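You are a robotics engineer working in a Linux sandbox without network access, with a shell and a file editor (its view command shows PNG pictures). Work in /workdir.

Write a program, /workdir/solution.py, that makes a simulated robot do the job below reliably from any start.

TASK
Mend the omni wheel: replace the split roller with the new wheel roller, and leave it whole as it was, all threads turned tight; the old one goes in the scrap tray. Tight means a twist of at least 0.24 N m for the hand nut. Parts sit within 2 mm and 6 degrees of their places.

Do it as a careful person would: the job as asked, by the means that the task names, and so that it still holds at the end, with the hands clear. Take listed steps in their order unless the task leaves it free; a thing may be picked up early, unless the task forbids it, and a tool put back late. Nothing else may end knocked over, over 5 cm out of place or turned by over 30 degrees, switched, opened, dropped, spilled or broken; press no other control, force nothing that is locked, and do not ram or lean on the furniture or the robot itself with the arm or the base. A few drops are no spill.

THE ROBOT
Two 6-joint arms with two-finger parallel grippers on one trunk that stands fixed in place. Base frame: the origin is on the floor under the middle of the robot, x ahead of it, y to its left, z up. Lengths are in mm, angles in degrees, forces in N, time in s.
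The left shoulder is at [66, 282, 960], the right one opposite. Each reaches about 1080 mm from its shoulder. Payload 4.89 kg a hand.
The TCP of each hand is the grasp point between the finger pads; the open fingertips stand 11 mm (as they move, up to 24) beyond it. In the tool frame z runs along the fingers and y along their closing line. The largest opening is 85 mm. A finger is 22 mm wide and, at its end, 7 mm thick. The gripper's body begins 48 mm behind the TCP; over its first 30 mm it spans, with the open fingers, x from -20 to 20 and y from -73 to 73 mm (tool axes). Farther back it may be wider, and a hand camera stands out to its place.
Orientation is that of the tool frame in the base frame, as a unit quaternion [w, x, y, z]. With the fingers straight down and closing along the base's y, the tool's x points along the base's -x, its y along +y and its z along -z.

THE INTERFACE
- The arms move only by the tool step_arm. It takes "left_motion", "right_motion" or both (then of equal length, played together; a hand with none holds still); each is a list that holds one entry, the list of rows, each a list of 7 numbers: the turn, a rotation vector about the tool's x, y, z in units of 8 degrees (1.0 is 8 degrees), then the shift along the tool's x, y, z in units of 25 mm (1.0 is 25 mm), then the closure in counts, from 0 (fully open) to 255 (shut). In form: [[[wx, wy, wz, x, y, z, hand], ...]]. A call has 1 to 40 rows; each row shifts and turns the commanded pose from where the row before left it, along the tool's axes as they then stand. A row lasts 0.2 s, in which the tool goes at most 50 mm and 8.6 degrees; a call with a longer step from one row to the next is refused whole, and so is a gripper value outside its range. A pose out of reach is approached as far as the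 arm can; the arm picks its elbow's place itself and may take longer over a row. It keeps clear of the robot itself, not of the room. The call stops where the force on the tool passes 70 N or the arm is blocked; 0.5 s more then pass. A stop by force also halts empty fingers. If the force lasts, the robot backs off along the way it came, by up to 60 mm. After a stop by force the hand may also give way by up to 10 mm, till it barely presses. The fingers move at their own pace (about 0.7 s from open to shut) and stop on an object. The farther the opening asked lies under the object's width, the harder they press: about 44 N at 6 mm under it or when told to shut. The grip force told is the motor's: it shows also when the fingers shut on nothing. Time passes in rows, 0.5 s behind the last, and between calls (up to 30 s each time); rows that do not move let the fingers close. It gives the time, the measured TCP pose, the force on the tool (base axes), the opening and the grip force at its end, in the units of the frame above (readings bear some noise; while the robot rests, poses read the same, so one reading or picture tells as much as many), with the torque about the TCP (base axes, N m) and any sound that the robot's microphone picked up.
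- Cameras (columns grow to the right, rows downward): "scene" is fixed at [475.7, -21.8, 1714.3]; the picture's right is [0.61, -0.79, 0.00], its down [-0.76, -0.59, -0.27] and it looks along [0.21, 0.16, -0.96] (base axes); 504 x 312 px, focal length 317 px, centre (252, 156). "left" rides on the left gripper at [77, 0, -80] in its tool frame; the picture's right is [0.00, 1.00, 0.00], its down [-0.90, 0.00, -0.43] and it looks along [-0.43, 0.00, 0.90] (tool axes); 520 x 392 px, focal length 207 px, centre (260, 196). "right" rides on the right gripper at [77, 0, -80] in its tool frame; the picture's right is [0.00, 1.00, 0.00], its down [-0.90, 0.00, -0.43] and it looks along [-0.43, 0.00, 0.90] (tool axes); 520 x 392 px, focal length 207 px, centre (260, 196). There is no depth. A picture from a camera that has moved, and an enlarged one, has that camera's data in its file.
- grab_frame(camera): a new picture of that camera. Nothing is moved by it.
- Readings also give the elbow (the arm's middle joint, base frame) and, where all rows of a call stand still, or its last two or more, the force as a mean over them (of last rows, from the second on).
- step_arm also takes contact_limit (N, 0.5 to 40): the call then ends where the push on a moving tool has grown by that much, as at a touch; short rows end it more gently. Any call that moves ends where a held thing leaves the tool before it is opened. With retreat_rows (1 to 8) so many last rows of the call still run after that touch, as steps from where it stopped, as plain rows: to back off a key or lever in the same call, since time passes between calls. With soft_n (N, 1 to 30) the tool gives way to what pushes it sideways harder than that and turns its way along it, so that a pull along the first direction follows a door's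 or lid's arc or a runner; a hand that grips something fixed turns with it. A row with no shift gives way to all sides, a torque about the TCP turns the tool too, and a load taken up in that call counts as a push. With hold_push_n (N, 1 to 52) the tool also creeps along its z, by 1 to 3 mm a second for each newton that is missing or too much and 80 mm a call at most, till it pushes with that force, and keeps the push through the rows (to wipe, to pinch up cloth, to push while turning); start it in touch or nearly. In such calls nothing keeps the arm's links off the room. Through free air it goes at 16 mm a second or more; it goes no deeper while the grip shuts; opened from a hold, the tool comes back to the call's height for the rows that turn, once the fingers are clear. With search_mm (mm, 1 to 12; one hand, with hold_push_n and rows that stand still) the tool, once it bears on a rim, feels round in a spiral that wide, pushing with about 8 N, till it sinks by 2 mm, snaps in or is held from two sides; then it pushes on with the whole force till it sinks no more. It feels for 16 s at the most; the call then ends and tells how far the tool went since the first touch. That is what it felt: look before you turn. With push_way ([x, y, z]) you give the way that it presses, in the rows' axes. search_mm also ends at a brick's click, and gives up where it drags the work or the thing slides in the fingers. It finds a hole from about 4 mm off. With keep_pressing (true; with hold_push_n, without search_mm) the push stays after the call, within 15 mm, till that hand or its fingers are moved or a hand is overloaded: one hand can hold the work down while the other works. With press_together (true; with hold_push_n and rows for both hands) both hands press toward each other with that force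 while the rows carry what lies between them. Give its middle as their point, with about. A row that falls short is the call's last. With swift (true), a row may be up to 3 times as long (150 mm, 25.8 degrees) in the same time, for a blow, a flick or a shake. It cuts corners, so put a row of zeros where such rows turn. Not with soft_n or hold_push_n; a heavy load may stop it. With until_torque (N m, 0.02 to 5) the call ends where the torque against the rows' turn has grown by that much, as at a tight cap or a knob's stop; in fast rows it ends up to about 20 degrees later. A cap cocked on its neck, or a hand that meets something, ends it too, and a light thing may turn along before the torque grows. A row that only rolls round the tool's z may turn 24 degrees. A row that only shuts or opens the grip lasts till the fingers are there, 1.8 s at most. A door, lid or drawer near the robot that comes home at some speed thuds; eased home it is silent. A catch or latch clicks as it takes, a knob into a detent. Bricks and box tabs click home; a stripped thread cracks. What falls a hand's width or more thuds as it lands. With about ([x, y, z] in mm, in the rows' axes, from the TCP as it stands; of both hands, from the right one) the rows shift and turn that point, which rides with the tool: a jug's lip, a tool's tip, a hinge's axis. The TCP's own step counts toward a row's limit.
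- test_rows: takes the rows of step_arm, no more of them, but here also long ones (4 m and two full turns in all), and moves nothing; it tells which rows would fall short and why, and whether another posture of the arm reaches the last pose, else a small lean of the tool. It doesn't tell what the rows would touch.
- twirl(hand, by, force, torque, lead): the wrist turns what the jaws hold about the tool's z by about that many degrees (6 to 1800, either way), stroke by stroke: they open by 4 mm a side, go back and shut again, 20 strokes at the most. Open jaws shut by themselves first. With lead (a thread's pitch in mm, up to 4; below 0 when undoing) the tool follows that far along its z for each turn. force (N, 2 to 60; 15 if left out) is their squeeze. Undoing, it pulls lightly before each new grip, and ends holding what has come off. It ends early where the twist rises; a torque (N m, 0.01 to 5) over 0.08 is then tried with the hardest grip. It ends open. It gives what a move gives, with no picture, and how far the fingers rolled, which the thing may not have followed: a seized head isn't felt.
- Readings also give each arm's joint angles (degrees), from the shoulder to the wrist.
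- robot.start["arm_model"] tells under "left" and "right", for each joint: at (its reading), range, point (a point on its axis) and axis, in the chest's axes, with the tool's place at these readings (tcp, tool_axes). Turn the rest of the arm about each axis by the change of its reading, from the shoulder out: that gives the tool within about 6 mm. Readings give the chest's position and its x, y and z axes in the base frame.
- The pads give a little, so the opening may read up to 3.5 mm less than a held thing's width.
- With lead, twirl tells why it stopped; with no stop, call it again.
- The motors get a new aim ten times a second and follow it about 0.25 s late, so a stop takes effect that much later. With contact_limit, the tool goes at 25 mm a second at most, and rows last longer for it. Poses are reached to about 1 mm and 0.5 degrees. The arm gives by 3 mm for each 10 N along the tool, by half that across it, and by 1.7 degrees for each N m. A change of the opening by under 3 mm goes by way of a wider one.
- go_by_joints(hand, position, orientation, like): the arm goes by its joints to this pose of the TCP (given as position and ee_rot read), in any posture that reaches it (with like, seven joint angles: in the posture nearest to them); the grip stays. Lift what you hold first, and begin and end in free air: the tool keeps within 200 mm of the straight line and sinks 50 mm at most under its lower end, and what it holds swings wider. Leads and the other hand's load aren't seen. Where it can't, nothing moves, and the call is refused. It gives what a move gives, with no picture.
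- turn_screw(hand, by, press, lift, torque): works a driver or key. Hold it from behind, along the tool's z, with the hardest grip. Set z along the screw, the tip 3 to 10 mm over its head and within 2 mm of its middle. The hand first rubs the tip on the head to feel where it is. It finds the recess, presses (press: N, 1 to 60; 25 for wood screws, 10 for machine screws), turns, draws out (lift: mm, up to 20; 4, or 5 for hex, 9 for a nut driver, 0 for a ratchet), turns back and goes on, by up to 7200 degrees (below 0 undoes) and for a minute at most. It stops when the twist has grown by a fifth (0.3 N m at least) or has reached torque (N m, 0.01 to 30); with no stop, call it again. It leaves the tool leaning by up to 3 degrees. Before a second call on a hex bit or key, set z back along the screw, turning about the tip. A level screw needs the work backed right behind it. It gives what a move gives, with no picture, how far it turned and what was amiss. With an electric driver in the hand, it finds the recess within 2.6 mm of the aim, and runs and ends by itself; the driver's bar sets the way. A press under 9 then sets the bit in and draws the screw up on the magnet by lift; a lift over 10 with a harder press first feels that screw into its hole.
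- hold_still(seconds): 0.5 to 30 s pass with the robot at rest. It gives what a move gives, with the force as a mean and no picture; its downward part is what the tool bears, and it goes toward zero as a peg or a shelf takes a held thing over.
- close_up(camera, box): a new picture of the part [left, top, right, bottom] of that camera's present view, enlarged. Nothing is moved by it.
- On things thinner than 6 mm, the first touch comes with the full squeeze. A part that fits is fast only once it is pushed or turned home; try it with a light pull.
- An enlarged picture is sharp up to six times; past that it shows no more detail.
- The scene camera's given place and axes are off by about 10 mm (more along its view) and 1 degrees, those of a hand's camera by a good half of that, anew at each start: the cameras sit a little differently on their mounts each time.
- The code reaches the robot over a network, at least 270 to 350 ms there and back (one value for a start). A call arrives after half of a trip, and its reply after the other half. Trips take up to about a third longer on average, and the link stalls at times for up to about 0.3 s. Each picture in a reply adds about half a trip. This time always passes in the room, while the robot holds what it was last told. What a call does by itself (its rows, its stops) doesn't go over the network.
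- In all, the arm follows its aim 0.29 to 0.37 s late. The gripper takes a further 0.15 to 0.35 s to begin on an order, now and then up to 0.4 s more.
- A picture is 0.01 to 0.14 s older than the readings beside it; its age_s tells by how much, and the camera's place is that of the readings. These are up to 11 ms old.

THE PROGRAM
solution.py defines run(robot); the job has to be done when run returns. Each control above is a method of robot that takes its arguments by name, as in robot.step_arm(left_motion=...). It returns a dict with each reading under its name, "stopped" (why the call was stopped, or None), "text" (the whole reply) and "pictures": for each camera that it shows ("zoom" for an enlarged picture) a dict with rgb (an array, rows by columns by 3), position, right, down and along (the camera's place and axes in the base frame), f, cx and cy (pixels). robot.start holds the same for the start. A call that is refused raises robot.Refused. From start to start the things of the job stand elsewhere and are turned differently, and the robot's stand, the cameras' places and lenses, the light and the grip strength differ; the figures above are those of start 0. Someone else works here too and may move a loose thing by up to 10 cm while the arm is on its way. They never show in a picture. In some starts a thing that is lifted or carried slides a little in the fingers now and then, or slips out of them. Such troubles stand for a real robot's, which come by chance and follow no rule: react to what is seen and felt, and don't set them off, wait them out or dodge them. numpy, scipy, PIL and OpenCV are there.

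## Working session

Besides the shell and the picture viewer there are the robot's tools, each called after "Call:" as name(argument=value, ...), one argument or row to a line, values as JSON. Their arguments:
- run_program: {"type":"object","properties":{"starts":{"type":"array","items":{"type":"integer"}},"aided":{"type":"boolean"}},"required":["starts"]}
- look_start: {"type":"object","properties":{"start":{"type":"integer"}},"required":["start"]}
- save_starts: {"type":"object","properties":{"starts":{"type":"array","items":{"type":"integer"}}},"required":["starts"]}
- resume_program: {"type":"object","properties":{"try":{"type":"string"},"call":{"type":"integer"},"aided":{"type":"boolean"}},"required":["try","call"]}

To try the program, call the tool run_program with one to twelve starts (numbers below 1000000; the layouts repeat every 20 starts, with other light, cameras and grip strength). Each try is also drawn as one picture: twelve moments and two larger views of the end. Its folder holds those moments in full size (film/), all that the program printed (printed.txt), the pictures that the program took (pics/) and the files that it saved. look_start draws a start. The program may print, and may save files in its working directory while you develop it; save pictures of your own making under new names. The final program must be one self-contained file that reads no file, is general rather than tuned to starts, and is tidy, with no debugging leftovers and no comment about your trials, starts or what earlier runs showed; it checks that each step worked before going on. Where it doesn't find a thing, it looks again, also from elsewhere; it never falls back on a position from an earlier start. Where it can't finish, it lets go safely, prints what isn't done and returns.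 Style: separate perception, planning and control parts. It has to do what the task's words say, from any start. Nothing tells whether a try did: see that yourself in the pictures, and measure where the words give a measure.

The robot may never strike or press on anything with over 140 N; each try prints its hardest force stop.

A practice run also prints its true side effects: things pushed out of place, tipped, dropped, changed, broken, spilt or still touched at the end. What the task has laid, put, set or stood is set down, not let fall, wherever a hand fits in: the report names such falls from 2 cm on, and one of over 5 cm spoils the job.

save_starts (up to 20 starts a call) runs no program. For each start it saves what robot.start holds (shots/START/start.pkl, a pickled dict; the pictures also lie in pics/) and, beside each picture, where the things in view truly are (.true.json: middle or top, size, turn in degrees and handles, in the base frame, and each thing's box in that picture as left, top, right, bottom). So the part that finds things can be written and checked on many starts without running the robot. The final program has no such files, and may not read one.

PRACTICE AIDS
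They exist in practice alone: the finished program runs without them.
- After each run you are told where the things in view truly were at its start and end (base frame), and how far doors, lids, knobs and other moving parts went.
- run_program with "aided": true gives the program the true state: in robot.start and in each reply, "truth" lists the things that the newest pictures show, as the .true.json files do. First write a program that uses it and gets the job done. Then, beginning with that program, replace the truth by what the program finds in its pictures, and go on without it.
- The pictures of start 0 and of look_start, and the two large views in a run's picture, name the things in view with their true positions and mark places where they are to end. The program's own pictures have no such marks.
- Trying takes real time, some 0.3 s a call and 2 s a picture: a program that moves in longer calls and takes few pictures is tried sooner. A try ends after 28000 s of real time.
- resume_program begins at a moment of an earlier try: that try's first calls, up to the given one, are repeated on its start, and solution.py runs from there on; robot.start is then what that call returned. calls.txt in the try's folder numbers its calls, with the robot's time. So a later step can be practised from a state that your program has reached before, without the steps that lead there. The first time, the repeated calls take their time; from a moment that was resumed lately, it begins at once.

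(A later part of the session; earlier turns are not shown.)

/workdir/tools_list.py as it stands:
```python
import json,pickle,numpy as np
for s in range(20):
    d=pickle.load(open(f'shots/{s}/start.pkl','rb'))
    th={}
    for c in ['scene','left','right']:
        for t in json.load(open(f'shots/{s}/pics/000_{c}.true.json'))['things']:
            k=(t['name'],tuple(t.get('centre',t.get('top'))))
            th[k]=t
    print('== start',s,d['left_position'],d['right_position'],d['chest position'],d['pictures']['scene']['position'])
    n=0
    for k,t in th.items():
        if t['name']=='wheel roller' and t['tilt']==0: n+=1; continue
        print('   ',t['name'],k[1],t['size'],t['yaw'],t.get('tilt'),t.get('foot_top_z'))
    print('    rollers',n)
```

View /workdir/v/a.png

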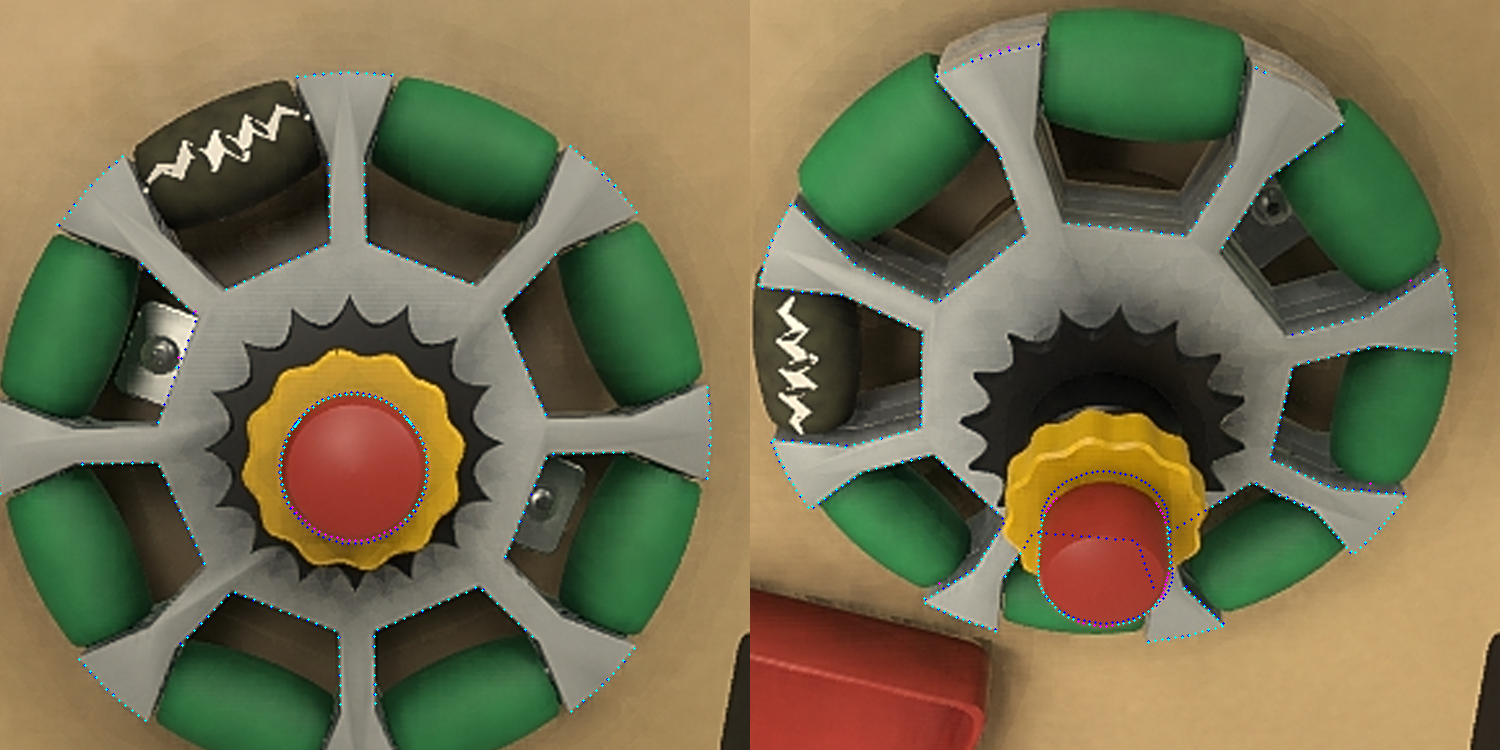

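```bash
cd /workdir && ls && cat src/00_head.py src/10_parts.py
```

```text
an1.py
lib0.py
main.py
mont.py
pics
rect.py
runs
shots
solution.py
src
start0
t_cal.py
tools_list.py
v
"""Replace the split roller of an omni wheel.

One hand (the worker) strips the wheel, swaps the roller and builds the wheel up
again; the other (the helper) holds the wheel down while the cap is pulled off.
Lengths are in mm, angles in degrees, forces in N, torques in N m.
"""
from dataclasses import dataclass, replace

import cv2
import numpy as np
from scipy import ndimage
from scipy.optimize import least_squares
from scipy.spatial.transform import Rotation

UP = np.array([0.0, 0.0, 1.0])


class Failure(Exception):
    """A step could not be done."""


# =============================================================================
# Geometry
# =============================================================================

def turn(axis, degrees):
    return Rotation.from_euler(axis, degrees, degrees=True).as_matrix()


def heading(degrees):
    return turn("z", degrees)[:, 0]


def bearing(vector):
    return float(np.degrees(np.arctan2(vector[1], vector[0])))


def nearest(angle, to, period=360.0):
    """The angle, shifted by whole periods to lie as near as it can to another."""
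    return to + (angle - to + period / 2) % period - period / 2


def flat_distance(a, b):
    return float(np.hypot(a[0] - b[0], a[1] - b[1]))


def at_height(point, z):
    return np.array([point[0], point[1], z], float)


@dataclass(frozen=True)
class Pose:
    """A frame in the base frame: its origin p and its axes, the columns of R."""
    p: np.ndarray
    R: np.ndarray

    @staticmethod
    def level(p, yaw=0.0):
        return Pose(np.array(p, float), turn("z", yaw))

    @property
    def yaw(self):
        return bearing(self.R[:, 0])

    @property
    def tilt(self):
        return float(np.degrees(np.arccos(np.clip(self.R[2, 2], -1, 1))))

    def __matmul__(self, other):
        return Pose(self.outer(other.p), self.R @ other.R)

    def inverse(self):
        return Pose(-self.p @ self.R, self.R.T)

    def outer(self, points):
        return np.asarray(points) @ self.R.T + self.p

    def inner(self, points):
        return (np.asarray(points) - self.p) @ self.R

    def nudged(self, step):
        """Shifted by step[:3] and turned by the rotation vector step[3:], in its own axes."""
        return self @ Pose(np.array(step[:3], float),
                           Rotation.from_rotvec(step[3:], degrees=True).as_matrix())


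def fingertip(width):
    """How far the fingertips stand beyond the TCP at this opening."""
    return float(np.interp(width, [0, 28, 36, 45, 57, 70, 85], [24, 24, 23.2, 21.9, 19.5, 16, 11]))


# =============================================================================
# The parts
# =============================================================================

class Shape:
    """A body lofted through closed rings of points, with the colour that it has."""

    def __init__(self, colour, rings, top_rim_only=False):
        self.colour = colour
        self.rings = np.array(rings, float)
        self.top_rim_only = top_rim_only
        self.along = np.roll(self.rings, -1, axis=1) - self.rings
        self.middles = self.rings + self.along / 2
        self.across = np.diff(self.rings, axis=0)
        axis = self.rings[-1].mean(0) - self.rings[0].mean(0)
        end = np.broadcast_to(axis, self.rings[:1].shape)
        walls = np.cross(self.along[:-1], np.diff(self.middles, axis=0))
        normals = np.concatenate([-end, walls, end])
        self.normals = normals / np.linalg.norm(normals, axis=-1, keepdims=True)

    def outline(self, eye):
        """Points, directions and outward normals of the edges that bound it, seen from eye."""
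        sight = eye - self.middles
        below = np.sum(self.normals[:-1] * sight, -1) > 0
        above = np.sum(self.normals[1:] * sight, -1) > 0
        rim = below != above
        if self.top_rim_only:
            facing = np.sum(self.normals[-2] * sight[-1], -1) / np.linalg.norm(sight[-1], axis=-1)
            rim[:-1] = False
            rim[-1] |= facing > 0.2
            return self.middles[rim], self.along[rim], self.normals[:-1][rim]
        walls, before = self.normals[1:-1], np.roll(self.normals[1:-1], 1, axis=1)
        points = self.rings[:-1] + self.across / 2
        side = ((np.sum(walls * (eye - points), -1) > 0)
                != (np.sum(before * (eye - points), -1) > 0))
        return (np.concatenate([self.middles[rim], points[side]]),
                np.concatenate([self.along[rim], self.across[side]]),
                np.concatenate([(self.normals[:-1] + self.normals[1:])[rim], (walls + before)[side]]))


def ring(radius, z, count=72):
    """A level ring; radius is a number or a function of the angle."""
    angles = np.arange(count) * 360.0 / count
    r = radius(angles) if callable(radius) else radius
    return np.stack([r * np.cos(np.radians(angles)), r * np.sin(np.radians(angles)),
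                     np.full(count, float(z))], -1)


def spoked_ring(z):
    """The outline that hub and cover share; the x axis passes through a roller's bay."""
    corners = np.array([(68.3, -17.6), (51.6, -17.6), (37.0, -11.55), (37.0, 11.55), (51.6, 17.6),
                        (68.3, 17.6), *(70.55 * heading(a)[:2] for a in (18.5, 22.5, 26.5)),
                        (turn("z", 45) @ [68.3, -17.6, 0])[:2]])
    bay = np.concatenate([np.linspace(a, b, int(np.linalg.norm(b - a) / 2) + 1, endpoint=False)
                          for a, b in zip(corners, corners[1:])])
    bay = np.column_stack([bay, np.full(len(bay), float(z))])
    return np.concatenate([bay @ turn("z", 45 * k).T for k in range(8)])


def nut_ring(z, inset=0.0):
    return ring(lambda a: 17.2 + 0.8 * np.cos(np.radians(12 * a)) - inset, z, 144)


def sprocket_ring(z):
    return ring(lambda a: np.interp(abs(nearest(a, 0, 22.5)), [0, 2.8, 5.6, 8.4, 11.25],
                                    [27.0, 24.3, 23.0, 22.4, 22.2]), z, 128)


def roller_rings():
    """A barrel along the x axis."""
    return [ring(11.0 - 2.0 * (x / 17.0) ** 2, x, 48)[:, [2, 0, 1]] for x in np.linspace(-17, 17, 25)]


CAP_SHAPE = Shape("red", [ring(11.0, z) for z in np.linspace(0, 13.5, 10)] + [ring(10.0, 14.5)])
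NUT_SHAPE = Shape("yellow", [nut_ring(3.0, 0.8), nut_ring(3.8), nut_ring(8.5), nut_ring(13.2),
                             nut_ring(14.0, 0.8)])
SPROCKET_SHAPE = Shape("black", [sprocket_ring(0.0), sprocket_ring(4.0)])
COVER_SHAPE = Shape("grey", [spoked_ring(0.0), spoked_ring(8.0)])
COVER_RIM = Shape("grey", COVER_SHAPE.rings, top_rim_only=True)
HUB_RIM = Shape("grey", [spoked_ring(-8.0), spoked_ring(0.0)], top_rim_only=True)
ROLLER_SHAPE = Shape("green", roller_rings())
```

```bash
cd /workdir && cat src/20_vision.py t_cal.py lib0.py main.py
```

```text
# =============================================================================
# Perception
# =============================================================================

BENCH_RGB = np.array([200.0, 165.0, 112.0])   # every picture is balanced so that the bench looks so
CONTRAST = {                                  # colour mixes that are high on a part, nil on the bench
    "grey": np.array([0.15, -0.86, 1.0]),
    "green": np.array([-0.60, 1.0, -0.40]),
    "red": np.array([0.60, -1.0, 0.40]),
    "yellow": np.array([0.05, 0.62, -1.0]),
    "black": np.array([-0.4, -0.4, -0.2]),
}


class View:
    """A picture with its camera; for a hand's camera also the tool that may hide things."""

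    def __init__(self, picture, tool=None, width=None):
        self.rgb = picture["rgb"].astype(np.float32)
        axes = np.column_stack([picture["right"], picture["down"], picture["along"]])
        self.told = Pose(np.array(picture["position"], float), Rotation.from_matrix(axes).as_matrix())
        self.camera = self.told
        self.f = picture["f"]
        self.centre = np.array([picture["cx"], picture["cy"]]) - 0.5
        self.tool, self.width = tool, width

    def correct(self, mount_error):
        self.camera = self.told.nudged(mount_error)

    def balance(self, bench_rgb):
        self.rgb *= (BENCH_RGB / bench_rgb * bench_rgb[1] / BENCH_RGB[1]).astype(np.float32)

    def project(self, points):
        local = self.camera.inner(points)
        return self.f * local[..., :2] / np.maximum(local[..., 2:], 1.0) + self.centre

    def sample(self, image, pixels):
        grid = pixels.astype(np.float32)
        return cv2.remap(image, grid[..., 0], grid[..., 1], cv2.INTER_LINEAR,
                         borderMode=cv2.BORDER_REPLICATE)

    def sees(self, points):
        """Which points lie in the picture and are not behind the gripper."""
        pixels = self.project(points)
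        seen = np.all((pixels > 2) & (pixels < np.array(self.rgb.shape[1::-1]) - 3), -1)
        if self.tool is None:
            return seen
        eye, local = self.tool.inner(self.camera.p), self.tool.inner(points)
        tip, run = fingertip(self.width), np.maximum(eye[0] - local[..., 0], 1e-3)
        for x in (-12.0, -6.0, 0.0, 6.0, 12.0):
            crossing = eye + (local - eye) * ((eye[0] - x) / run)[..., None]
            back, out = tip - crossing[..., 2], abs(crossing[..., 1]) - self.width / 2
            finger = (back > -1) & (out > -0.7) & (out < 9 + np.maximum(0.7 * back, 2 * back - 45))
            seen &= ~((finger | (back > 55)) & (local[..., 0] < x))
        return seen


class Map:
    """A view laid out on a level plane, x along the columns and y along the rows."""

    def __init__(self, view, middle, radius, cell):
        steps = np.arange(-radius, radius + cell / 2, cell)
        x, y = np.meshgrid(steps, steps)
        self.cell = cell
        self.points = np.stack([x, y, 0 * x], -1) + middle
        self.seen = view.sees(self.points)
        blur = view.f * cell / np.linalg.norm(view.camera.p - middle) / 2
        picture = cv2.GaussianBlur(view.rgb, (0, 0), max(blur, 0.3))
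        self.rgb = view.sample(picture, view.project(self.points))
        r, g, b = np.moveaxis(np.log((self.rgb + 4) / (BENCH_RGB + 4)), -1, 0)
        self.warm, self.blue, self.light = r - g, b - g, g

    def mask(self, colour):
        warm, blue = self.warm, self.blue
        tan = self.seen & (abs(warm) < 0.09) & (blue < 0.11) & (blue > -0.25)
        light = self.light - (np.percentile(self.light[tan], 70) if tan.any() else 0.0)
        return self.seen & {
            "bench": tan & (light > -0.6),
            "green": (warm < -0.45) & (blue < 0.22),
            "red": (warm > 0.42) & (blue > -0.2),
            "yellow": (blue < -0.5) & (warm > -0.1) & (warm < 0.4),
            "grey": (blue > 0.17) & (warm > -0.4) & (warm < 0.05) & (light > -0.9),
            "black": (light < -0.9) & (abs(warm) < 0.45),
        }[colour]

    def share(self, mask, kernel):
        """At each place, the share of the kernel's cells that the mask fills."""
        return cv2.filter2D(mask.astype(np.float32), -1, kernel / kernel.sum(),
                            borderType=cv2.BORDER_CONSTANT)

    def band(self, inner, outer):
        steps = np.arange(-int(outer / self.cell), int(outer / self.cell) + 1) * self.cell
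        r = np.hypot(*np.meshgrid(steps, steps))
        return ((r >= inner) & (r <= outer)).astype(np.float32)

    def stencil(self, polygons, radius):
        half = int(radius / self.cell)
        kernel = np.zeros((2 * half + 1,) * 2, np.float32)
        for polygon in polygons:
            corners = np.round((polygon[:, :2] / self.cell + half) * 16).astype(np.int32)
            cv2.fillPoly(kernel, [corners], 1.0, shift=4)
        return kernel

    def peak(self, score):
        index = np.unravel_index(np.argmax(score), score.shape)
        return float(score[index]), self.points[index].copy()


@dataclass
class Edges:
    """Points of a shape with the pixels where their edges were found."""
    points: np.ndarray
    pixels: np.ndarray
    normals: np.ndarray
    sought: int

    def misses(self, view, pose):
        return np.sum((view.project(pose.outer(self.points)) - self.pixels) * self.normals, -1)


def find_edges(view, shape, pose, reach):
    """Seek the shape's outline in the picture, up to reach (mm) from where the pose puts it."""
    points, along, outward = shape.outline(pose.inner(view.camera.p))
    seen = view.sees(pose.outer(points))
    points, along, outward = points[seen], along[seen], outward[seen]
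    if len(points) < 8:
        return Edges(np.zeros((0, 3)), np.zeros((0, 2)), np.zeros((0, 2)), 8)
    pixels = view.project(pose.outer(points))
    normals = (view.project(pose.outer(points + 0.1 * along)) - pixels)[:, ::-1] * [1, -1]
    normals /= np.linalg.norm(normals, axis=1, keepdims=True) + 1e-9
    out = view.project(pose.outer(points + 0.1 * outward)) - pixels
    normals *= np.sign(np.sum(normals * out, 1))[:, None]

    span = max(2.5, reach * view.f / np.linalg.norm(pose.p - view.camera.p))
    steps = np.arange(-np.ceil(span) - 3, np.ceil(span) + 3.1, 0.5)
    image = view.rgb @ CONTRAST[shape.colour].astype(np.float32)
    lines = view.sample(image, pixels[:, None] + steps[:, None] * normals[:, None])
    fall = -ndimage.gaussian_filter1d(lines, 1.6, axis=1, order=1, mode="nearest")
    crest = (fall > np.roll(fall, 1, 1)) & (fall >= np.roll(fall, -1, 1)) & (abs(steps) <= span)
    best = np.argmax(crest * fall * (1 - 0.4 * (steps / span) ** 2).clip(0), 1).clip(1, len(steps) - 2)
    index = np.arange(len(points))
    before, top, after = (fall[index, best + k] for k in (-1, 0, 1))
    good = crest[index, best] & (top > max(0.6, 0.3 * np.percentile(top, 75)))
    shift = steps[best] + 0.25 * (after - before) / np.maximum(2 * top - before - after, 1e-6)
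    return Edges(points[good], (pixels + shift[:, None] * normals)[good], normals[good], len(points))


LEVEL = np.array([9.0, 9.0, 0.02, 0.01, 0.01, 9.0])      # how freely a fit may shift and turn a pose
ANY_HEIGHT = np.array([9.0, 9.0, 9.0, 0.01, 0.01, 9.0])
ANY_POSE = np.full(6, 9.0)


def fit_pose(view, shape, guess, freedom=LEVEL, reaches=(3.0, 1.5, 0.7, 0.5)):
    """Fit the shape to the picture; gives the pose and the share of its outline that agrees."""
    step = np.zeros(6)
    for reach in reaches:
        edges = find_edges(view, shape, guess.nudged(step), reach)
        if len(edges.points) < 8:
            return guess, 0.0
        scale = max(0.4, 0.3 * reach * view.f / np.linalg.norm(guess.p - view.camera.p))

        def residuals(x):
            return np.concatenate([tempered(edges.misses(view, guess.nudged(x)), scale), x / freedom])

        step = least_squares(residuals, step, x_scale=np.minimum(freedom, 1.0), max_nfev=12).x
    pose = guess.nudged(step)
    return pose, float(np.sum(abs(edges.misses(view, pose)) < 1.0) / edges.sought)


def tempered(misses, scale):
    """Residuals whose squares grow only slowly for outliers."""
    return np.sign(misses) * scale * np.sqrt(np.log1p((misses / scale) ** 2))

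import sys,pickle,time
from PIL import Image
exec(open('src/00_head.py').read()+open('src/10_parts.py').read()+open('src/20_vision.py').read())
np.set_printoptions(suppress=True,precision=2,linewidth=200)
def load(f): return pickle.load(open(f,'rb'))
def bench_colour(view,c):
    m=Map(view,at_height(c,740),110,3); r=np.linalg.norm(m.points-at_height(c,740),axis=-1)
    return np.median(m.rgb[m.seen&(r>85)&(r<105)],axis=0)
def coarse(view,c):
    m=Map(view,at_height(c,772),100,1.0); g=m.mask('green'); best=(-9,)
    grey=m.mask('grey')
    _,p=m.peak(m.share(g,m.band(52,72)))
    for yaw in range(0,45,3):
        k=m.stencil([spoked_ring(0)@turn('z',yaw).T],72)*m.band(40,72)
        s,q=m.peak(m.share(grey,k)+m.share(g,m.band(52,72)*(1-k)))
        if s>best[0]: best=(s,q,yaw)
    return Pose.level(at_height(best[1],767),best[2])
def draw(view,items,sc=2):
    im=cv2.resize(np.clip(view.rgb,0,255).astype(np.uint8),None,fx=sc,fy=sc,interpolation=cv2.INTER_CUBIC)
    for shape,pose in items:
        e=find_edges(view,shape,pose,0.5); ms=e.misses(view,pose)
        pts=shape.outline(pose.inner(view.camera.p))[0]; pts=pose.outer(pts); pts=pts[view.sees(pts)]
        for u in view.project(pts): cv2.circle(im,tuple(np.round((u+.5)*sc-.5).astype(int)),1,(0,0,255),-1)
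        for u,m in zip(e.pixels,ms): cv2.circle(im,tuple(np.round((u+.5)*sc-.5).astype(int)),1,(0,255,255) if abs(m)<1 else (255,0,255),-1)
    return im
def calib(views,c,capz=49.6,cover=None,cap=None,fpar=False):
    cover=cover or COVER_RIM; cap=cap or CAP_SHAPE
    poses=[]
    for v in views:
        g=coarse(v,c); p,q=fit_pose(v,cover,g,ANY_HEIGHT); poses.append(p)
    w0=Pose.level(np.mean([p.p for p in poses],0),poses[0].yaw)
    poses=[Pose.level(p.p,nearest(p.yaw,w0.yaw,45)) for p in poses]
    E=[(v,find_edges(v,cover,p,.6),0) for v,p in zip(views,poses)]
    x=np.zeros(12); f0=[v.f for v in views]
    def state(x):
        for v,f in zip(views,f0): v.correct(x[:6]); v.f=f*(1+x[11]/100*fpar)
        w=w0.nudged([*x[6:9],0,0,x[9]]); return w,w@Pose.level([0,0,capz+x[10]])
    def res(x):
        W=state(x)
        return np.concatenate([tempered(e.misses(v,W[k]),.5) for v,e,k in E]+[x/30])
    for it,reach in enumerate([1.5,.6,.5,None]):
        x=least_squares(res,x,max_nfev=25).x; W=state(x)
        if reach: E=[(v,find_edges(v,s,W[k],reach),k) for v in views for k,s in enumerate([cover,cap])]
    return x,W,E
if __name__=='__main__':
  for s in [0,5,12,13,14,17]:
    d=f'runs/012_start{s}/'; c=np.array(load(d+'T.pkl')['wheel cover']['centre'])
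    views=[View(load(d+f'v{i}.pkl')) for i in range(4)]
    bc=bench_colour(views[0],c)
    for v in views: v.balance(bc)
    t=time.time()
    x,W,E=calib(views,c,fpar=len(sys.argv)>1)
    print(s,c,bc,'x',x,'wheel',W[0].p,round(W[0].yaw,2),round(time.time()-t,1))
    print('    ',[(len(e.points),e.sought,round(float(np.median(e.misses(v,W[k]))),2),round(float(np.median(abs(e.misses(v,W[k])))),2)) for v,e,k in E])
    if s==17: Image.fromarray(np.hstack([draw(v,[(COVER_RIM,W[0]),(CAP_SHAPE,W[1])],2.6)[200:950,330:1080] for v in views[1:3]])).save('v/a.png')
import numpy as np, pickle, json
from scipy.spatial.transform import Rotation as Rot
from PIL import Image
np.set_printoptions(suppress=True,precision=2,linewidth=200)
def quat2R(q): return Rot.from_quat([q[1],q[2],q[3],q[0]]).as_matrix()
def Rz(d): return Rot.from_euler('z',d,degrees=True).as_matrix()
def Ry(d): return Rot.from_euler('y',d,degrees=True).as_matrix()
def Rx(d): return Rot.from_euler('x',d,degrees=True).as_matrix()
DOWN=np.diag([-1.,1.,-1.])
def down(yaw=0,pitch=0): return Rz(yaw)@DOWN@Ry(pitch)
def cnt(w): return float(np.clip((85.2-w)/85.0*255,0,255))
class Arm:
    def __init__(s,robot,side):
        s.r=robot; s.side=side; s.take(robot.start); s.sync()
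        s.grip=255 if s.o[side+'_gripper_force']>3 else cnt(s.w)
    def take(s,o):
        s.o=o; s.p=np.array(o[s.side+'_position']); s.R=quat2R(o[s.side+'_ee_rot']); s.w=o[s.side+'_width']; s.F=np.array(o[s.side+'_ft_force']); return o
    def sync(s): s.cp=s.p.copy(); s.cR=s.R.copy()
    def rows(s,p,R,step=40,ang=8,n=None):
        rv=Rot.from_matrix(s.cR.T@R).as_rotvec(degrees=True)
        d=np.array(p,float)-s.cp
        n=n or max(1,int(np.ceil(max(np.linalg.norm(d)/step,np.linalg.norm(rv)/ang))))
        Rc=s.cR.copy(); out=[]
        for i in range(n):
            out.append([*map(float,rv/n/8),*map(float,Rc.T@d/n/25),s.grip])
            Rc=Rc@Rot.from_rotvec(rv/n,degrees=True).as_matrix()
        return out
    def step(s,rows,**k):
        return s.take(s.r.step_arm(**{s.side+'_motion':[rows]},**k))
    def still(s,n=3,**k):
        return s.step([[0,0,0,0,0,0,s.grip]]*n,**k)
    def go(s,p,R=None,step=40,ang=8,w=None,K=0.4,**k):
        R=s.cR if R is None else R
        if w is not None: s.grip=cnt(w)
        rows=s.rows(p,R,step,ang)
        for i in range(0,len(rows),40):
            o=s.step(rows[i:i+40],**k)
            if o['stopped']: s.sync(); return o
        s.cp=np.array(p,float); s.cR=R
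        if np.linalg.norm(s.F)<3:
            s.cp+=K*(s.p-s.cp); s.cR=R@Rot.from_rotvec(K*Rot.from_matrix(R.T@s.R).as_rotvec()).as_matrix()
        return o
    def hand(s,w):
        s.grip=cnt(w); return s.still(1)
    def pic(s,name,box=None):
        o=s.r.close_up(camera=s.side,box=box) if box else s.r.grab_frame(camera=s.side)
        save(name,list(o['pictures'].values())[0]); return o
def save(name,pic):
    Image.fromarray(pic['rgb']).save(name+'.png')
    pickle.dump(pic,open(name+'.pkl','wb'))
def brief(a,tag=''):
    o=a.o; s=a.side
    extra=[l for l in o['text'].split('\n') if not l.startswith(('left_','right_','chest','time','right joints','left joints'))]
    e=Rot.from_matrix(a.R@DOWN.T).as_euler('xyz',degrees=True)
    print(f"[{tag}] t={o['time']} p={a.p} e={e.round(1)} F={o[s+'_ft_force']} T={o[s+'_ft_torque']} w={o[s+'_width']} g={o[s+'_gripper_force']}",*[x.replace('the force on the tool changed by as much as was asked; the commanded pose now lies on the row\'s line, as far along as the tool got','TOUCH') for x in extra])
def truth(o,*names):
    for t in o.get('truth',[]):
        if t['name'] in names: print('      ',t['name'],t.get('centre'),t['yaw'],t.get('tilt'),t.get('foot_top_z'))
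def tipd(w): return float(np.interp(w,[0,14,28,36,45,57,70,85],[24,24.3,23.9,23.2,21.9,19.5,16,11]))
def run(robot):
    T={}
    for t in robot.start['truth']:
        if t['name']=='wheel roller' and t['centre'][2]>760: continue
        T[t['name']]=t
    C=np.array(T['hub cap']['centre'])*[1,1,0]; up=lambda z: np.array([0,0,z])
    side='left' if C[1]>-100 else 'right'
    a=Arm(robot,side); sg=1 if side=='left' else -1
    base=np.array([60,420*sg,0]); d=C-base; az=np.degrees(np.arctan2(d[1],d[0])+sg*np.arcsin(133/np.linalg.norm(d)))
    def view(target,yaw,pitch,dist,name,off=(0,0),box=None):
        R=down(yaw,pitch); cam=np.array(target)+Rz(yaw)@[off[0],off[1],0]-R@np.array([-.431,0,.902])*dist
        a.go(cam-R@[77,0,-80],R,step=48,ang=8.5); a.pic(name,box)
    a.go([a.p[0],a.p[1],1090])
    view(C+up(740),az+60*sg,10,470,'s0')
    B=[130,70,390,266]
    view(C+up(790),az+60*sg,0,230,'v0',box=B)
    view(C+up(790),az,20,190,'v1',box=B)
    view(C+up(790),az-60*sg,-10,200,'v2',box=B)
    view(C+up(790),az-120*sg,0,180,'v3',box=B)
    view(C+up(790),az-120*sg,0,300,'s1',off=(0,0))
    N=np.array(T['wheel roller']['centre']); y=T['wheel roller']['yaw']; y=az+(y-az+90)%180-90
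    a.go(C+up(920),down(az-30*sg))
    a.go(N*[1,1,0]+up(880),down(y),w=34); a.pic('n0',B)
    a.go(N*[1,1,0]+up(805),down(y)); a.pic('n1',[173,130,347,260])
    a.go(N*[1,1,0]+up(900),down(y))
    pickle.dump(T,open('T.pkl','wb'))
    k=int(abs(C[0]+C[1]+N[0]))%4
    for i in range(6):
        p=a.p.copy(); t=a.o['time']
        if k==0: a.still(1,hold_push_n=3)
        if k==1: a.step([[0,0,0,0,0,4/25,a.grip]],contact_limit=3)
        if k==2: a.step([[0,0,0,0,0,4/25,a.grip]])
        if k==3: a.step([[0,0,0,0,0,2/25,a.grip]],hold_push_n=1)
        print(k,a.p-p,round(a.o['time']-t,2),a.o['stopped'])
        if a.p[2]<870: a.sync(); a.go(N*[1,1,0]+up(900))
```

```bash
cd /workdir && ls runs; tail -5 runs/011_start1/calls.txt; wc -l runs/011_start1/calls.txt; cut -c1-220 runs/011_start1/printed.txt | tail -90; python tools_list.py | head -60
```

```text
002_start1
003_start1
004_start1
005_start1
006_start1
007_start1
008_start1
009_start1
010_start1
011_start1
012_start0
012_start12
012_start13
012_start14
012_start17
012_start5
155 464.7 s step_arm
156 465.0 s close_up
157 467.0 s step_arm
158 469.1 s step_arm
159 469.5 s close_up
159 runs/011_start1/calls.txt
[nut up] t=315.6 p=[686.3  15.5 862.9] e=[ -0.   -0.3 135.1] F=[0.0, 0.2, -1.1] T=[0.0, -0.03, -0.04] w=36.1 g=39.9
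[set] t=329.9 p=[571.1  89.7 765.5] e=[ -0.1  -0.1 -45.2] F=[0.4, 0.4, 0.8] T=[0.01, 0.02, -0.01] w=36.1 g=39.9 stopped in row 3 (left hand): TOUCH
       hand nut [572.0, 89.0, 747.0] -139.0 0 [740.0, 754.0]
       hand nut [572.0, 89.0, 747.0] -139.0 0 [740.0, 754.0]
[spr grip] t=341.1 p=[685.3  14.1 812.8] e=[  0.1   0.1 -45.2] F=[0.9, 1.4, 1.0] T=[0.01, -0.08, 0.01] w=30.2 g=39.4
[spr up] t=344.8 p=[685.9  13.  831.8] e=[ -0.    0.1 -45.2] F=[-0.3, -1.0, 0.1] T=[-0.02, 0.02, -0.03] w=30.2 g=40.3
       wheel cover [686.0, 14.0, 776.0] -134.0 0 [767.0, 785.0]
       drive sprocket [686.0, 13.0, 812.0] -134.0 0 [804.0, 820.0]
       wheel hub [686.0, 14.0, 789.0] -134.0 0 [752.0, 825.0]
[spr up] t=347.1 p=[685.1  14.9 865. ] e=[ -0.    0.1 -45.2] F=[0.6, 0.1, -0.1] T=[0.01, -0.02, -0.01] w=30.2 g=39.8
[set] t=354.7 p=[520.5  28.6 767.6] e=[  0.1  -0.1 -44.7] F=[0.1, -0.2, 1.3] T=[0.0, 0.0, -0.02] w=30.2 g=39.3 stopped in row 6 (left hand): TOUCH
       drive sprocket [521.0, 28.0, 748.0] -133.0 0 [740.0, 756.0]
       drive sprocket [521.0, 28.0, 748.0] -133.0 0 [740.0, 756.0]
[cov grip] t=366.0 p=[686.7  12.9 800.5] e=[ -0.    0.1 -45.2] F=[0.6, 0.6, 0.5] T=[-0.01, -0.01, 0.03] w=39.6 g=39.2
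[cov up] t=368.1 p=[686.9  12.8 801.7] e=[ -0.    0.1 -45.2] F=[0.5, -0.3, -1.1] T=[0.03, 0.01, -0.01] w=39.6 g=39.4 stopped in row 3 (left hand): TOUCH
       wheel cover [685.0, 14.0, 777.0] -134.0 0 [768.0, 786.0]
       wheel hub [686.0, 14.0, 789.0] -134.0 0 [752.0, 825.0]
[cov up] t=371.9 p=[683.4  13.4 868.8] e=[  0.   -0.1 -45.2] F=[0.0, -0.1, -1.0] T=[-0.01, -0.01, -0.02] w=39.6 g=40.2
[set] t=379.5 p=[699.6 175.5 773.3] e=[  0.   -0.1 -44.7] F=[-0.3, 0.1, -0.5] T=[0.01, -0.03, -0.04] w=39.6 g=39.9 stopped in row 7 (left hand): TOUCH
       wheel cover [698.0, 177.0, 749.0] -133.0 0 [740.0, 758.0]
       wheel cover [698.0, 176.0, 749.0] -133.0 0 [740.0, 758.0]
[fine4] t=399.6 p=[623.5  12.5 805.2] e=[  0.3  -0.2 -89.1] F=[-0.1, 0.0, 0.1] T=[-0.01, -0.01, 0.02] w=29.9 g=0.1
[old at] t=403.8 p=[624.2  12.4 784.5] e=[  0.3  -0.2 -89.1] F=[-0.1, 0.4, 0.1] T=[0.01, -0.03, -0.04] w=29.9 g=0.5 stopped in row 12 (left hand): TOUCH
[old grip] t=405.4 p=[624.2  12.4 784.5] e=[  0.3  -0.2 -89.1] F=[-0.1, 0.0, 0.2] T=[-0.01, -0.01, -0.02] w=21.1 g=39.5
[old up] t=408.3 p=[623.7  12.6 796.3] e=[ -0.2   0.  -89. ] F=[0.8, 0.1, -0.6] T=[0.0, 0.01, 0.01] w=21.1 g=39.6
       split roller [623.0, 14.0, 776.0] -90.0 14 [763.0, 789.0]
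       wheel hub [686.0, 14.0, 789.0] -134.0 0 [752.0, 825.0]
[old up] t=410.1 p=[624.2  13.6 815. ] e=[ -0.2   0.  -89. ] F=[0.0, 0.8, 0.1] T=[0.02, 0.02, 0.03] w=21.1 g=39.4
[set] t=418.7 p=[ 594.8 -121.1  775.1] e=[  0.2  -0.1 -88.6] F=[-0.6, 0.0, 0.8] T=[0.02, 0.0, 0.0] w=21.1 g=39.5 stopped in row 6 (left hand): TOUCH
       split roller [595.0, -120.0, 755.0] -89.0 13 [742.0, 768.0]
       split roller [594.0, -120.0, 755.0] -89.0 11 [742.0, 767.0]
[fine4] t=441.2 p=[826.4   2.7 800.3] e=[   0.     0.3 -120.4] F=[-0.6, -0.6, -0.1] T=[0.01, -0.05, -0.01] w=34.2 g=0.2
[new at] t=445.6 p=[827.4   5.  775.4] e=[   0.     0.3 -120.4] F=[0.5, -0.6, -0.1] T=[0.0, 0.06, 0.01] w=34.2 g=0.0
[new grip] t=447.2 p=[827.2   5.  775.4] e=[  -0.3   -0.2 -119.9] F=[0.0, -1.0, 0.2] T=[-0.03, 0.01, -0.01] w=21.3 g=39.8
[new up] t=450.0 p=[828.2   3.8 787.8] e=[  -0.3   -0.2 -119.9] F=[0.8, 0.4, -0.9] T=[-0.02, 0.0, 0.0] w=21.3 g=39.6
       roller cradle [826.0, 2.0, 749.0] -120.0 0 [740.0, 758.0]
[fine4] t=462.0 p=[623.8  12.5 794.5] e=[ -0.1  -0.1 -89. ] F=[-0.1, 0.2, -0.1] T=[0.01, -0.06, -0.02] w=21.3 g=40.0
[new in] t=464.7 p=[623.9  13.3 793.6] e=[  0.    0.3 -89.1] F=[-0.4, 0.7, 0.8] T=[0.02, 0.04, 0.0] w=21.3 g=40.0 stopped in row 5 (left hand): TOUCH
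       wheel roller [643.0, -30.0, 764.0] -44.0 15 [751.0, 777.0]
       wheel roller [687.0, -48.0, 764.0] 1.0 15 [751.0, 777.0]
       wheel roller [731.0, -29.0, 764.0] 46.0 15 [751.0, 777.0]
       wheel roller [748.0, 16.0, 764.0] 91.0 15 [751.0, 777.0]
       wheel roller [729.0, 59.0, 764.0] 136.0 15 [751.0, 777.0]
       wheel roller [685.0, 76.0, 764.0] -179.0 15 [751.0, 777.0]
       wheel roller [641.0, 57.0, 764.0] -134.0 15 [751.0, 777.0]
       wheel roller [624.0, 12.0, 775.0] -89.0 15 [762.0, 789.0]
       wheel roller [643.0, -31.0, 764.0] -43.0 15 [751.0, 777.0]
       wheel roller [687.0, -48.0, 764.0] 1.0 15 [751.0, 777.0]
       wheel roller [731.0, -29.0, 764.0] 47.0 15 [751.0, 777.0]
       wheel roller [748.0, 16.0, 764.0] 92.0 15 [751.0, 777.0]
       wheel roller [728.0, 59.0, 764.0] 136.0 15 [751.0, 777.0]
       wheel roller [684.0, 76.0, 764.0] -178.0 15 [751.0, 777.0]
       wheel roller [641.0, 56.0, 764.0] -133.0 15 [751.0, 777.0]
       wheel roller [624.0, 13.0, 770.0] -88.0 21 [751.0, 788.0]
== start 0 [562.4, 309.4, 1099.9] [506.9, -239.2, 1033.0] [-0.0, 0.1, 960.2] [ 475.7  -21.8 1714.3]
    wheel roller (629.0, 93.0, 757.0) [44.0, 22.0, 22.0] -107.0 15 [744.0, 770.0]
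    wheel cover (775.0, 45.0, 776.0) [137.0, 137.0, 18.0] -90.0 0 [767.0, 785.0]
    drive sprocket (775.0, 45.0, 793.0) [54.0, 54.0, 16.0] -90.0 0 [785.0, 801.0]
    hand nut (775.0, 45.0, 808.0) [36.0, 36.0, 14.0] -90.0 0 [801.0, 815.0]
    hub cap (775.0, 45.0, 824.0) [22.0, 22.0, 15.0] -90.0 0 [817.0, 831.0]
    split roller (731.0, 1.0, 764.0) [44.0, 22.0, 22.0] -45.0 0 [753.0, 775.0]
    omni scrap (688.0, -124.0, 744.0) [104.0, 84.0] 63.0 None None
    scrap tray (688.0, -124.0, 753.0) [110.0, 90.0, 26.0] 63.0 0 [740.0, 766.0]
    folded t-shirt (778.0, 384.0, 771.0) [215.0, 244.0, 21.0] -89.0 0 [761.0, 781.0]
    rollers 7
== start 1 [575.7, 273.1, 1055.1] [657.7, -351.7, 1105.9] [0.0, 0.1, 960.1] [ 368.2   60.  1683.9]
    wheel roller (827.0, 3.0, 757.0) [44.0, 22.0, 22.0] -120.0 15 [744.0, 770.0]
    wheel cover (686.0, 14.0, 776.0) [137.0, 137.0, 18.0] -135.0 0 [767.0, 785.0]
    drive sprocket (686.0, 14.0, 793.0) [54.0, 54.0, 16.0] -135.0 0 [785.0, 801.0]
    hand nut (686.0, 14.0, 808.0) [36.0, 36.0, 14.0] -135.0 0 [801.0, 815.0]
    hub cap (686.0, 14.0, 824.0) [22.0, 22.0, 15.0] -135.0 0 [817.0, 831.0]
    split roller (624.0, 14.0, 764.0) [44.0, 22.0, 22.0] -90.0 0 [753.0, 775.0]
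    omni scrap (595.0, -122.0, 744.0) [104.0, 84.0] -169.0 None None
    wheel leaflet (866.0, -207.0, 873.0) [420.0, 193.0, 265.0] -144.0 0 [740.0, 1005.0]
    wheel hub (686.0, 14.0, 789.0) [137.0, 137.0, 74.0] -135.0 0 [752.0, 825.0]
    rollers 7
== start 2 [524.7, 197.0, 1063.4] [624.8, -259.6, 1079.8] [0.0, 0.1, 959.9] [ 235.2   -3.7 1982.1]
    wheel roller (622.0, 220.0, 757.0) [44.0, 22.0, 22.0] -170.0 15 [744.0, 770.0]
    wheel cover (580.0, 49.0, 776.0) [137.0, 137.0, 18.0] -135.0 0 [767.0, 785.0]
    drive sprocket (580.0, 49.0, 793.0) [54.0, 54.0, 16.0] -135.0 0 [785.0, 801.0]
    hand nut (580.0, 49.0, 808.0) [36.0, 36.0, 14.0] -135.0 0 [801.0, 815.0]
    hub cap (580.0, 49.0, 824.0) [22.0, 22.0, 15.0] -135.0 0 [817.0, 831.0]
    split roller (518.0, 49.0, 764.0) [44.0, 22.0, 22.0] -90.0 0 [753.0, 775.0]
    omni scrap (491.0, -120.0, 744.0) [104.0, 84.0] -149.0 None None
    roller cradle (622.0, 219.0, 749.0) [56.0, 32.0, 18.0] -170.0 0 [740.0, 758.0]
    wheel hub (580.0, 49.0, 789.0) [137.0, 137.0, 74.0] -135.0 0 [752.0, 825.0]
    rollers 7
== start 3 [700.9, 377.7, 1008.6] [590.6, -220.6, 1055.3] [-0.1, 0.1, 960.0] [ -89.2 -113.8 1369.6]
    wheel roller (734.0, 131.0, 757.0) [44.0, 22.0, 22.0] -124.0 15 [744.0, 770.0]
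    wheel cover (580.0, 49.0, 776.0) [137.0, 137.0, 18.0] -135.0 0 [767.0, 785.0]
    drive sprocket (580.0, 49.0, 793.0) [54.0, 54.0, 16.0] -135.0 0 [785.0, 801.0]
    hand nut (580.0, 49.0, 808.0) [36.0, 36.0, 14.0] -135.0 0 [801.0, 815.0]
    hub cap (580.0, 49.0, 824.0) [22.0, 22.0, 15.0] -135.0 0 [817.0, 831.0]
    split roller (518.0, 49.0, 764.0) [44.0, 22.0, 22.0] -90.0 0 [753.0, 775.0]
    omni scrap (385.0, -25.0, 744.0) [104.0, 84.0] -137.0 None None
    folded t-shirt (821.0, 287.0, 771.0) [215.0, 244.0, 21.0] -134.0 0 [761.0, 781.0]
    folded t-shirt (822.0, 292.0, 750.0) [215.0, 244.0, 21.0] -136.0 0 [738.0, 762.0]
    rollers 7
== start 4 [550.5, 325.8, 1105.5] [525.3, -195.9, 1020.2] [0.1, 0.0, 960.0] [ 441.6  226.  1728.7]
    wheel roller (809.0, 108.0, 757.0) [44.0, 22.0, 22.0] -142.0 15 [744.0, 770.0]
    wheel cover (651.0, 49.0, 776.0) [137.0, 137.0, 18.0] -135.0 0 [767.0, 785.0]
    drive sprocket (651.0, 49.0, 793.0) [54.0, 54.0, 16.0] -135.0 0 [785.0, 801.0]
    hand nut (651.0, 49.0, 808.0) [36.0, 36.0, 14.0] -135.0 0 [801.0, 815.0]
    hub cap (651.0, 49.0, 824.0) [22.0, 22.0, 15.0] -135.0 0 [817.0, 831.0]
    split roller (589.0, 49.0, 764.0) [44.0, 22.0, 22.0] -90.0 0 [753.0, 775.0]
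    omni scrap (469.0, -17.0, 744.0) [104.0, 84.0] -108.0 None None
    scrap tray (469.0, -17.0, 753.0) [110.0, 90.0, 26.0] -108.0 0 [740.0, 766.0]
    wheel hub (651.0, 49.0, 789.0) [137.0, 137.0, 74.0] -135.0 0 [752.0, 825.0]
    rollers 7
== start 5 [545.2, 265.3, 1055.5] [608.0, -236.3, 1099.8] [-0.1, -0.0, 959.9] [ 349.6   87.7 1720.3]
    wheel roller (597.0, 229.0, 757.0) [44.0, 22.0, 22.0] -164.0 15 [744.0, 770.0]
    wheel cover (580.0, 49.0, 776.0) [137.0, 137.0, 18.0] -135.0 0 [767.0, 785.0]
    drive sprocket (580.0, 49.0, 793.0) [54.0, 54.0, 16.0] -135.0 0 [785.0, 801.0]
    hand nut (580.0, 49.0, 808.0) [36.0, 36.0, 14.0] -135.0 0 [801.0, 815.0]Traceback (most recent call last):
  File "/workdir/tools_list.py", line 13, in <module>
    print('   ',t['name'],k[1],t['size'],t['yaw'],t.get('tilt'),t.get('foot_top_z'))
    ~~~~~^^^^^^^^^^^^^^^^^^^^^^^^^^^^^^^^^^^^^^^^^^^^^^^^^^^^^^^^^^^^^^^^^^^^^^^^^^^
BrokenPipeError: [Errno 32] Broken pipe
```

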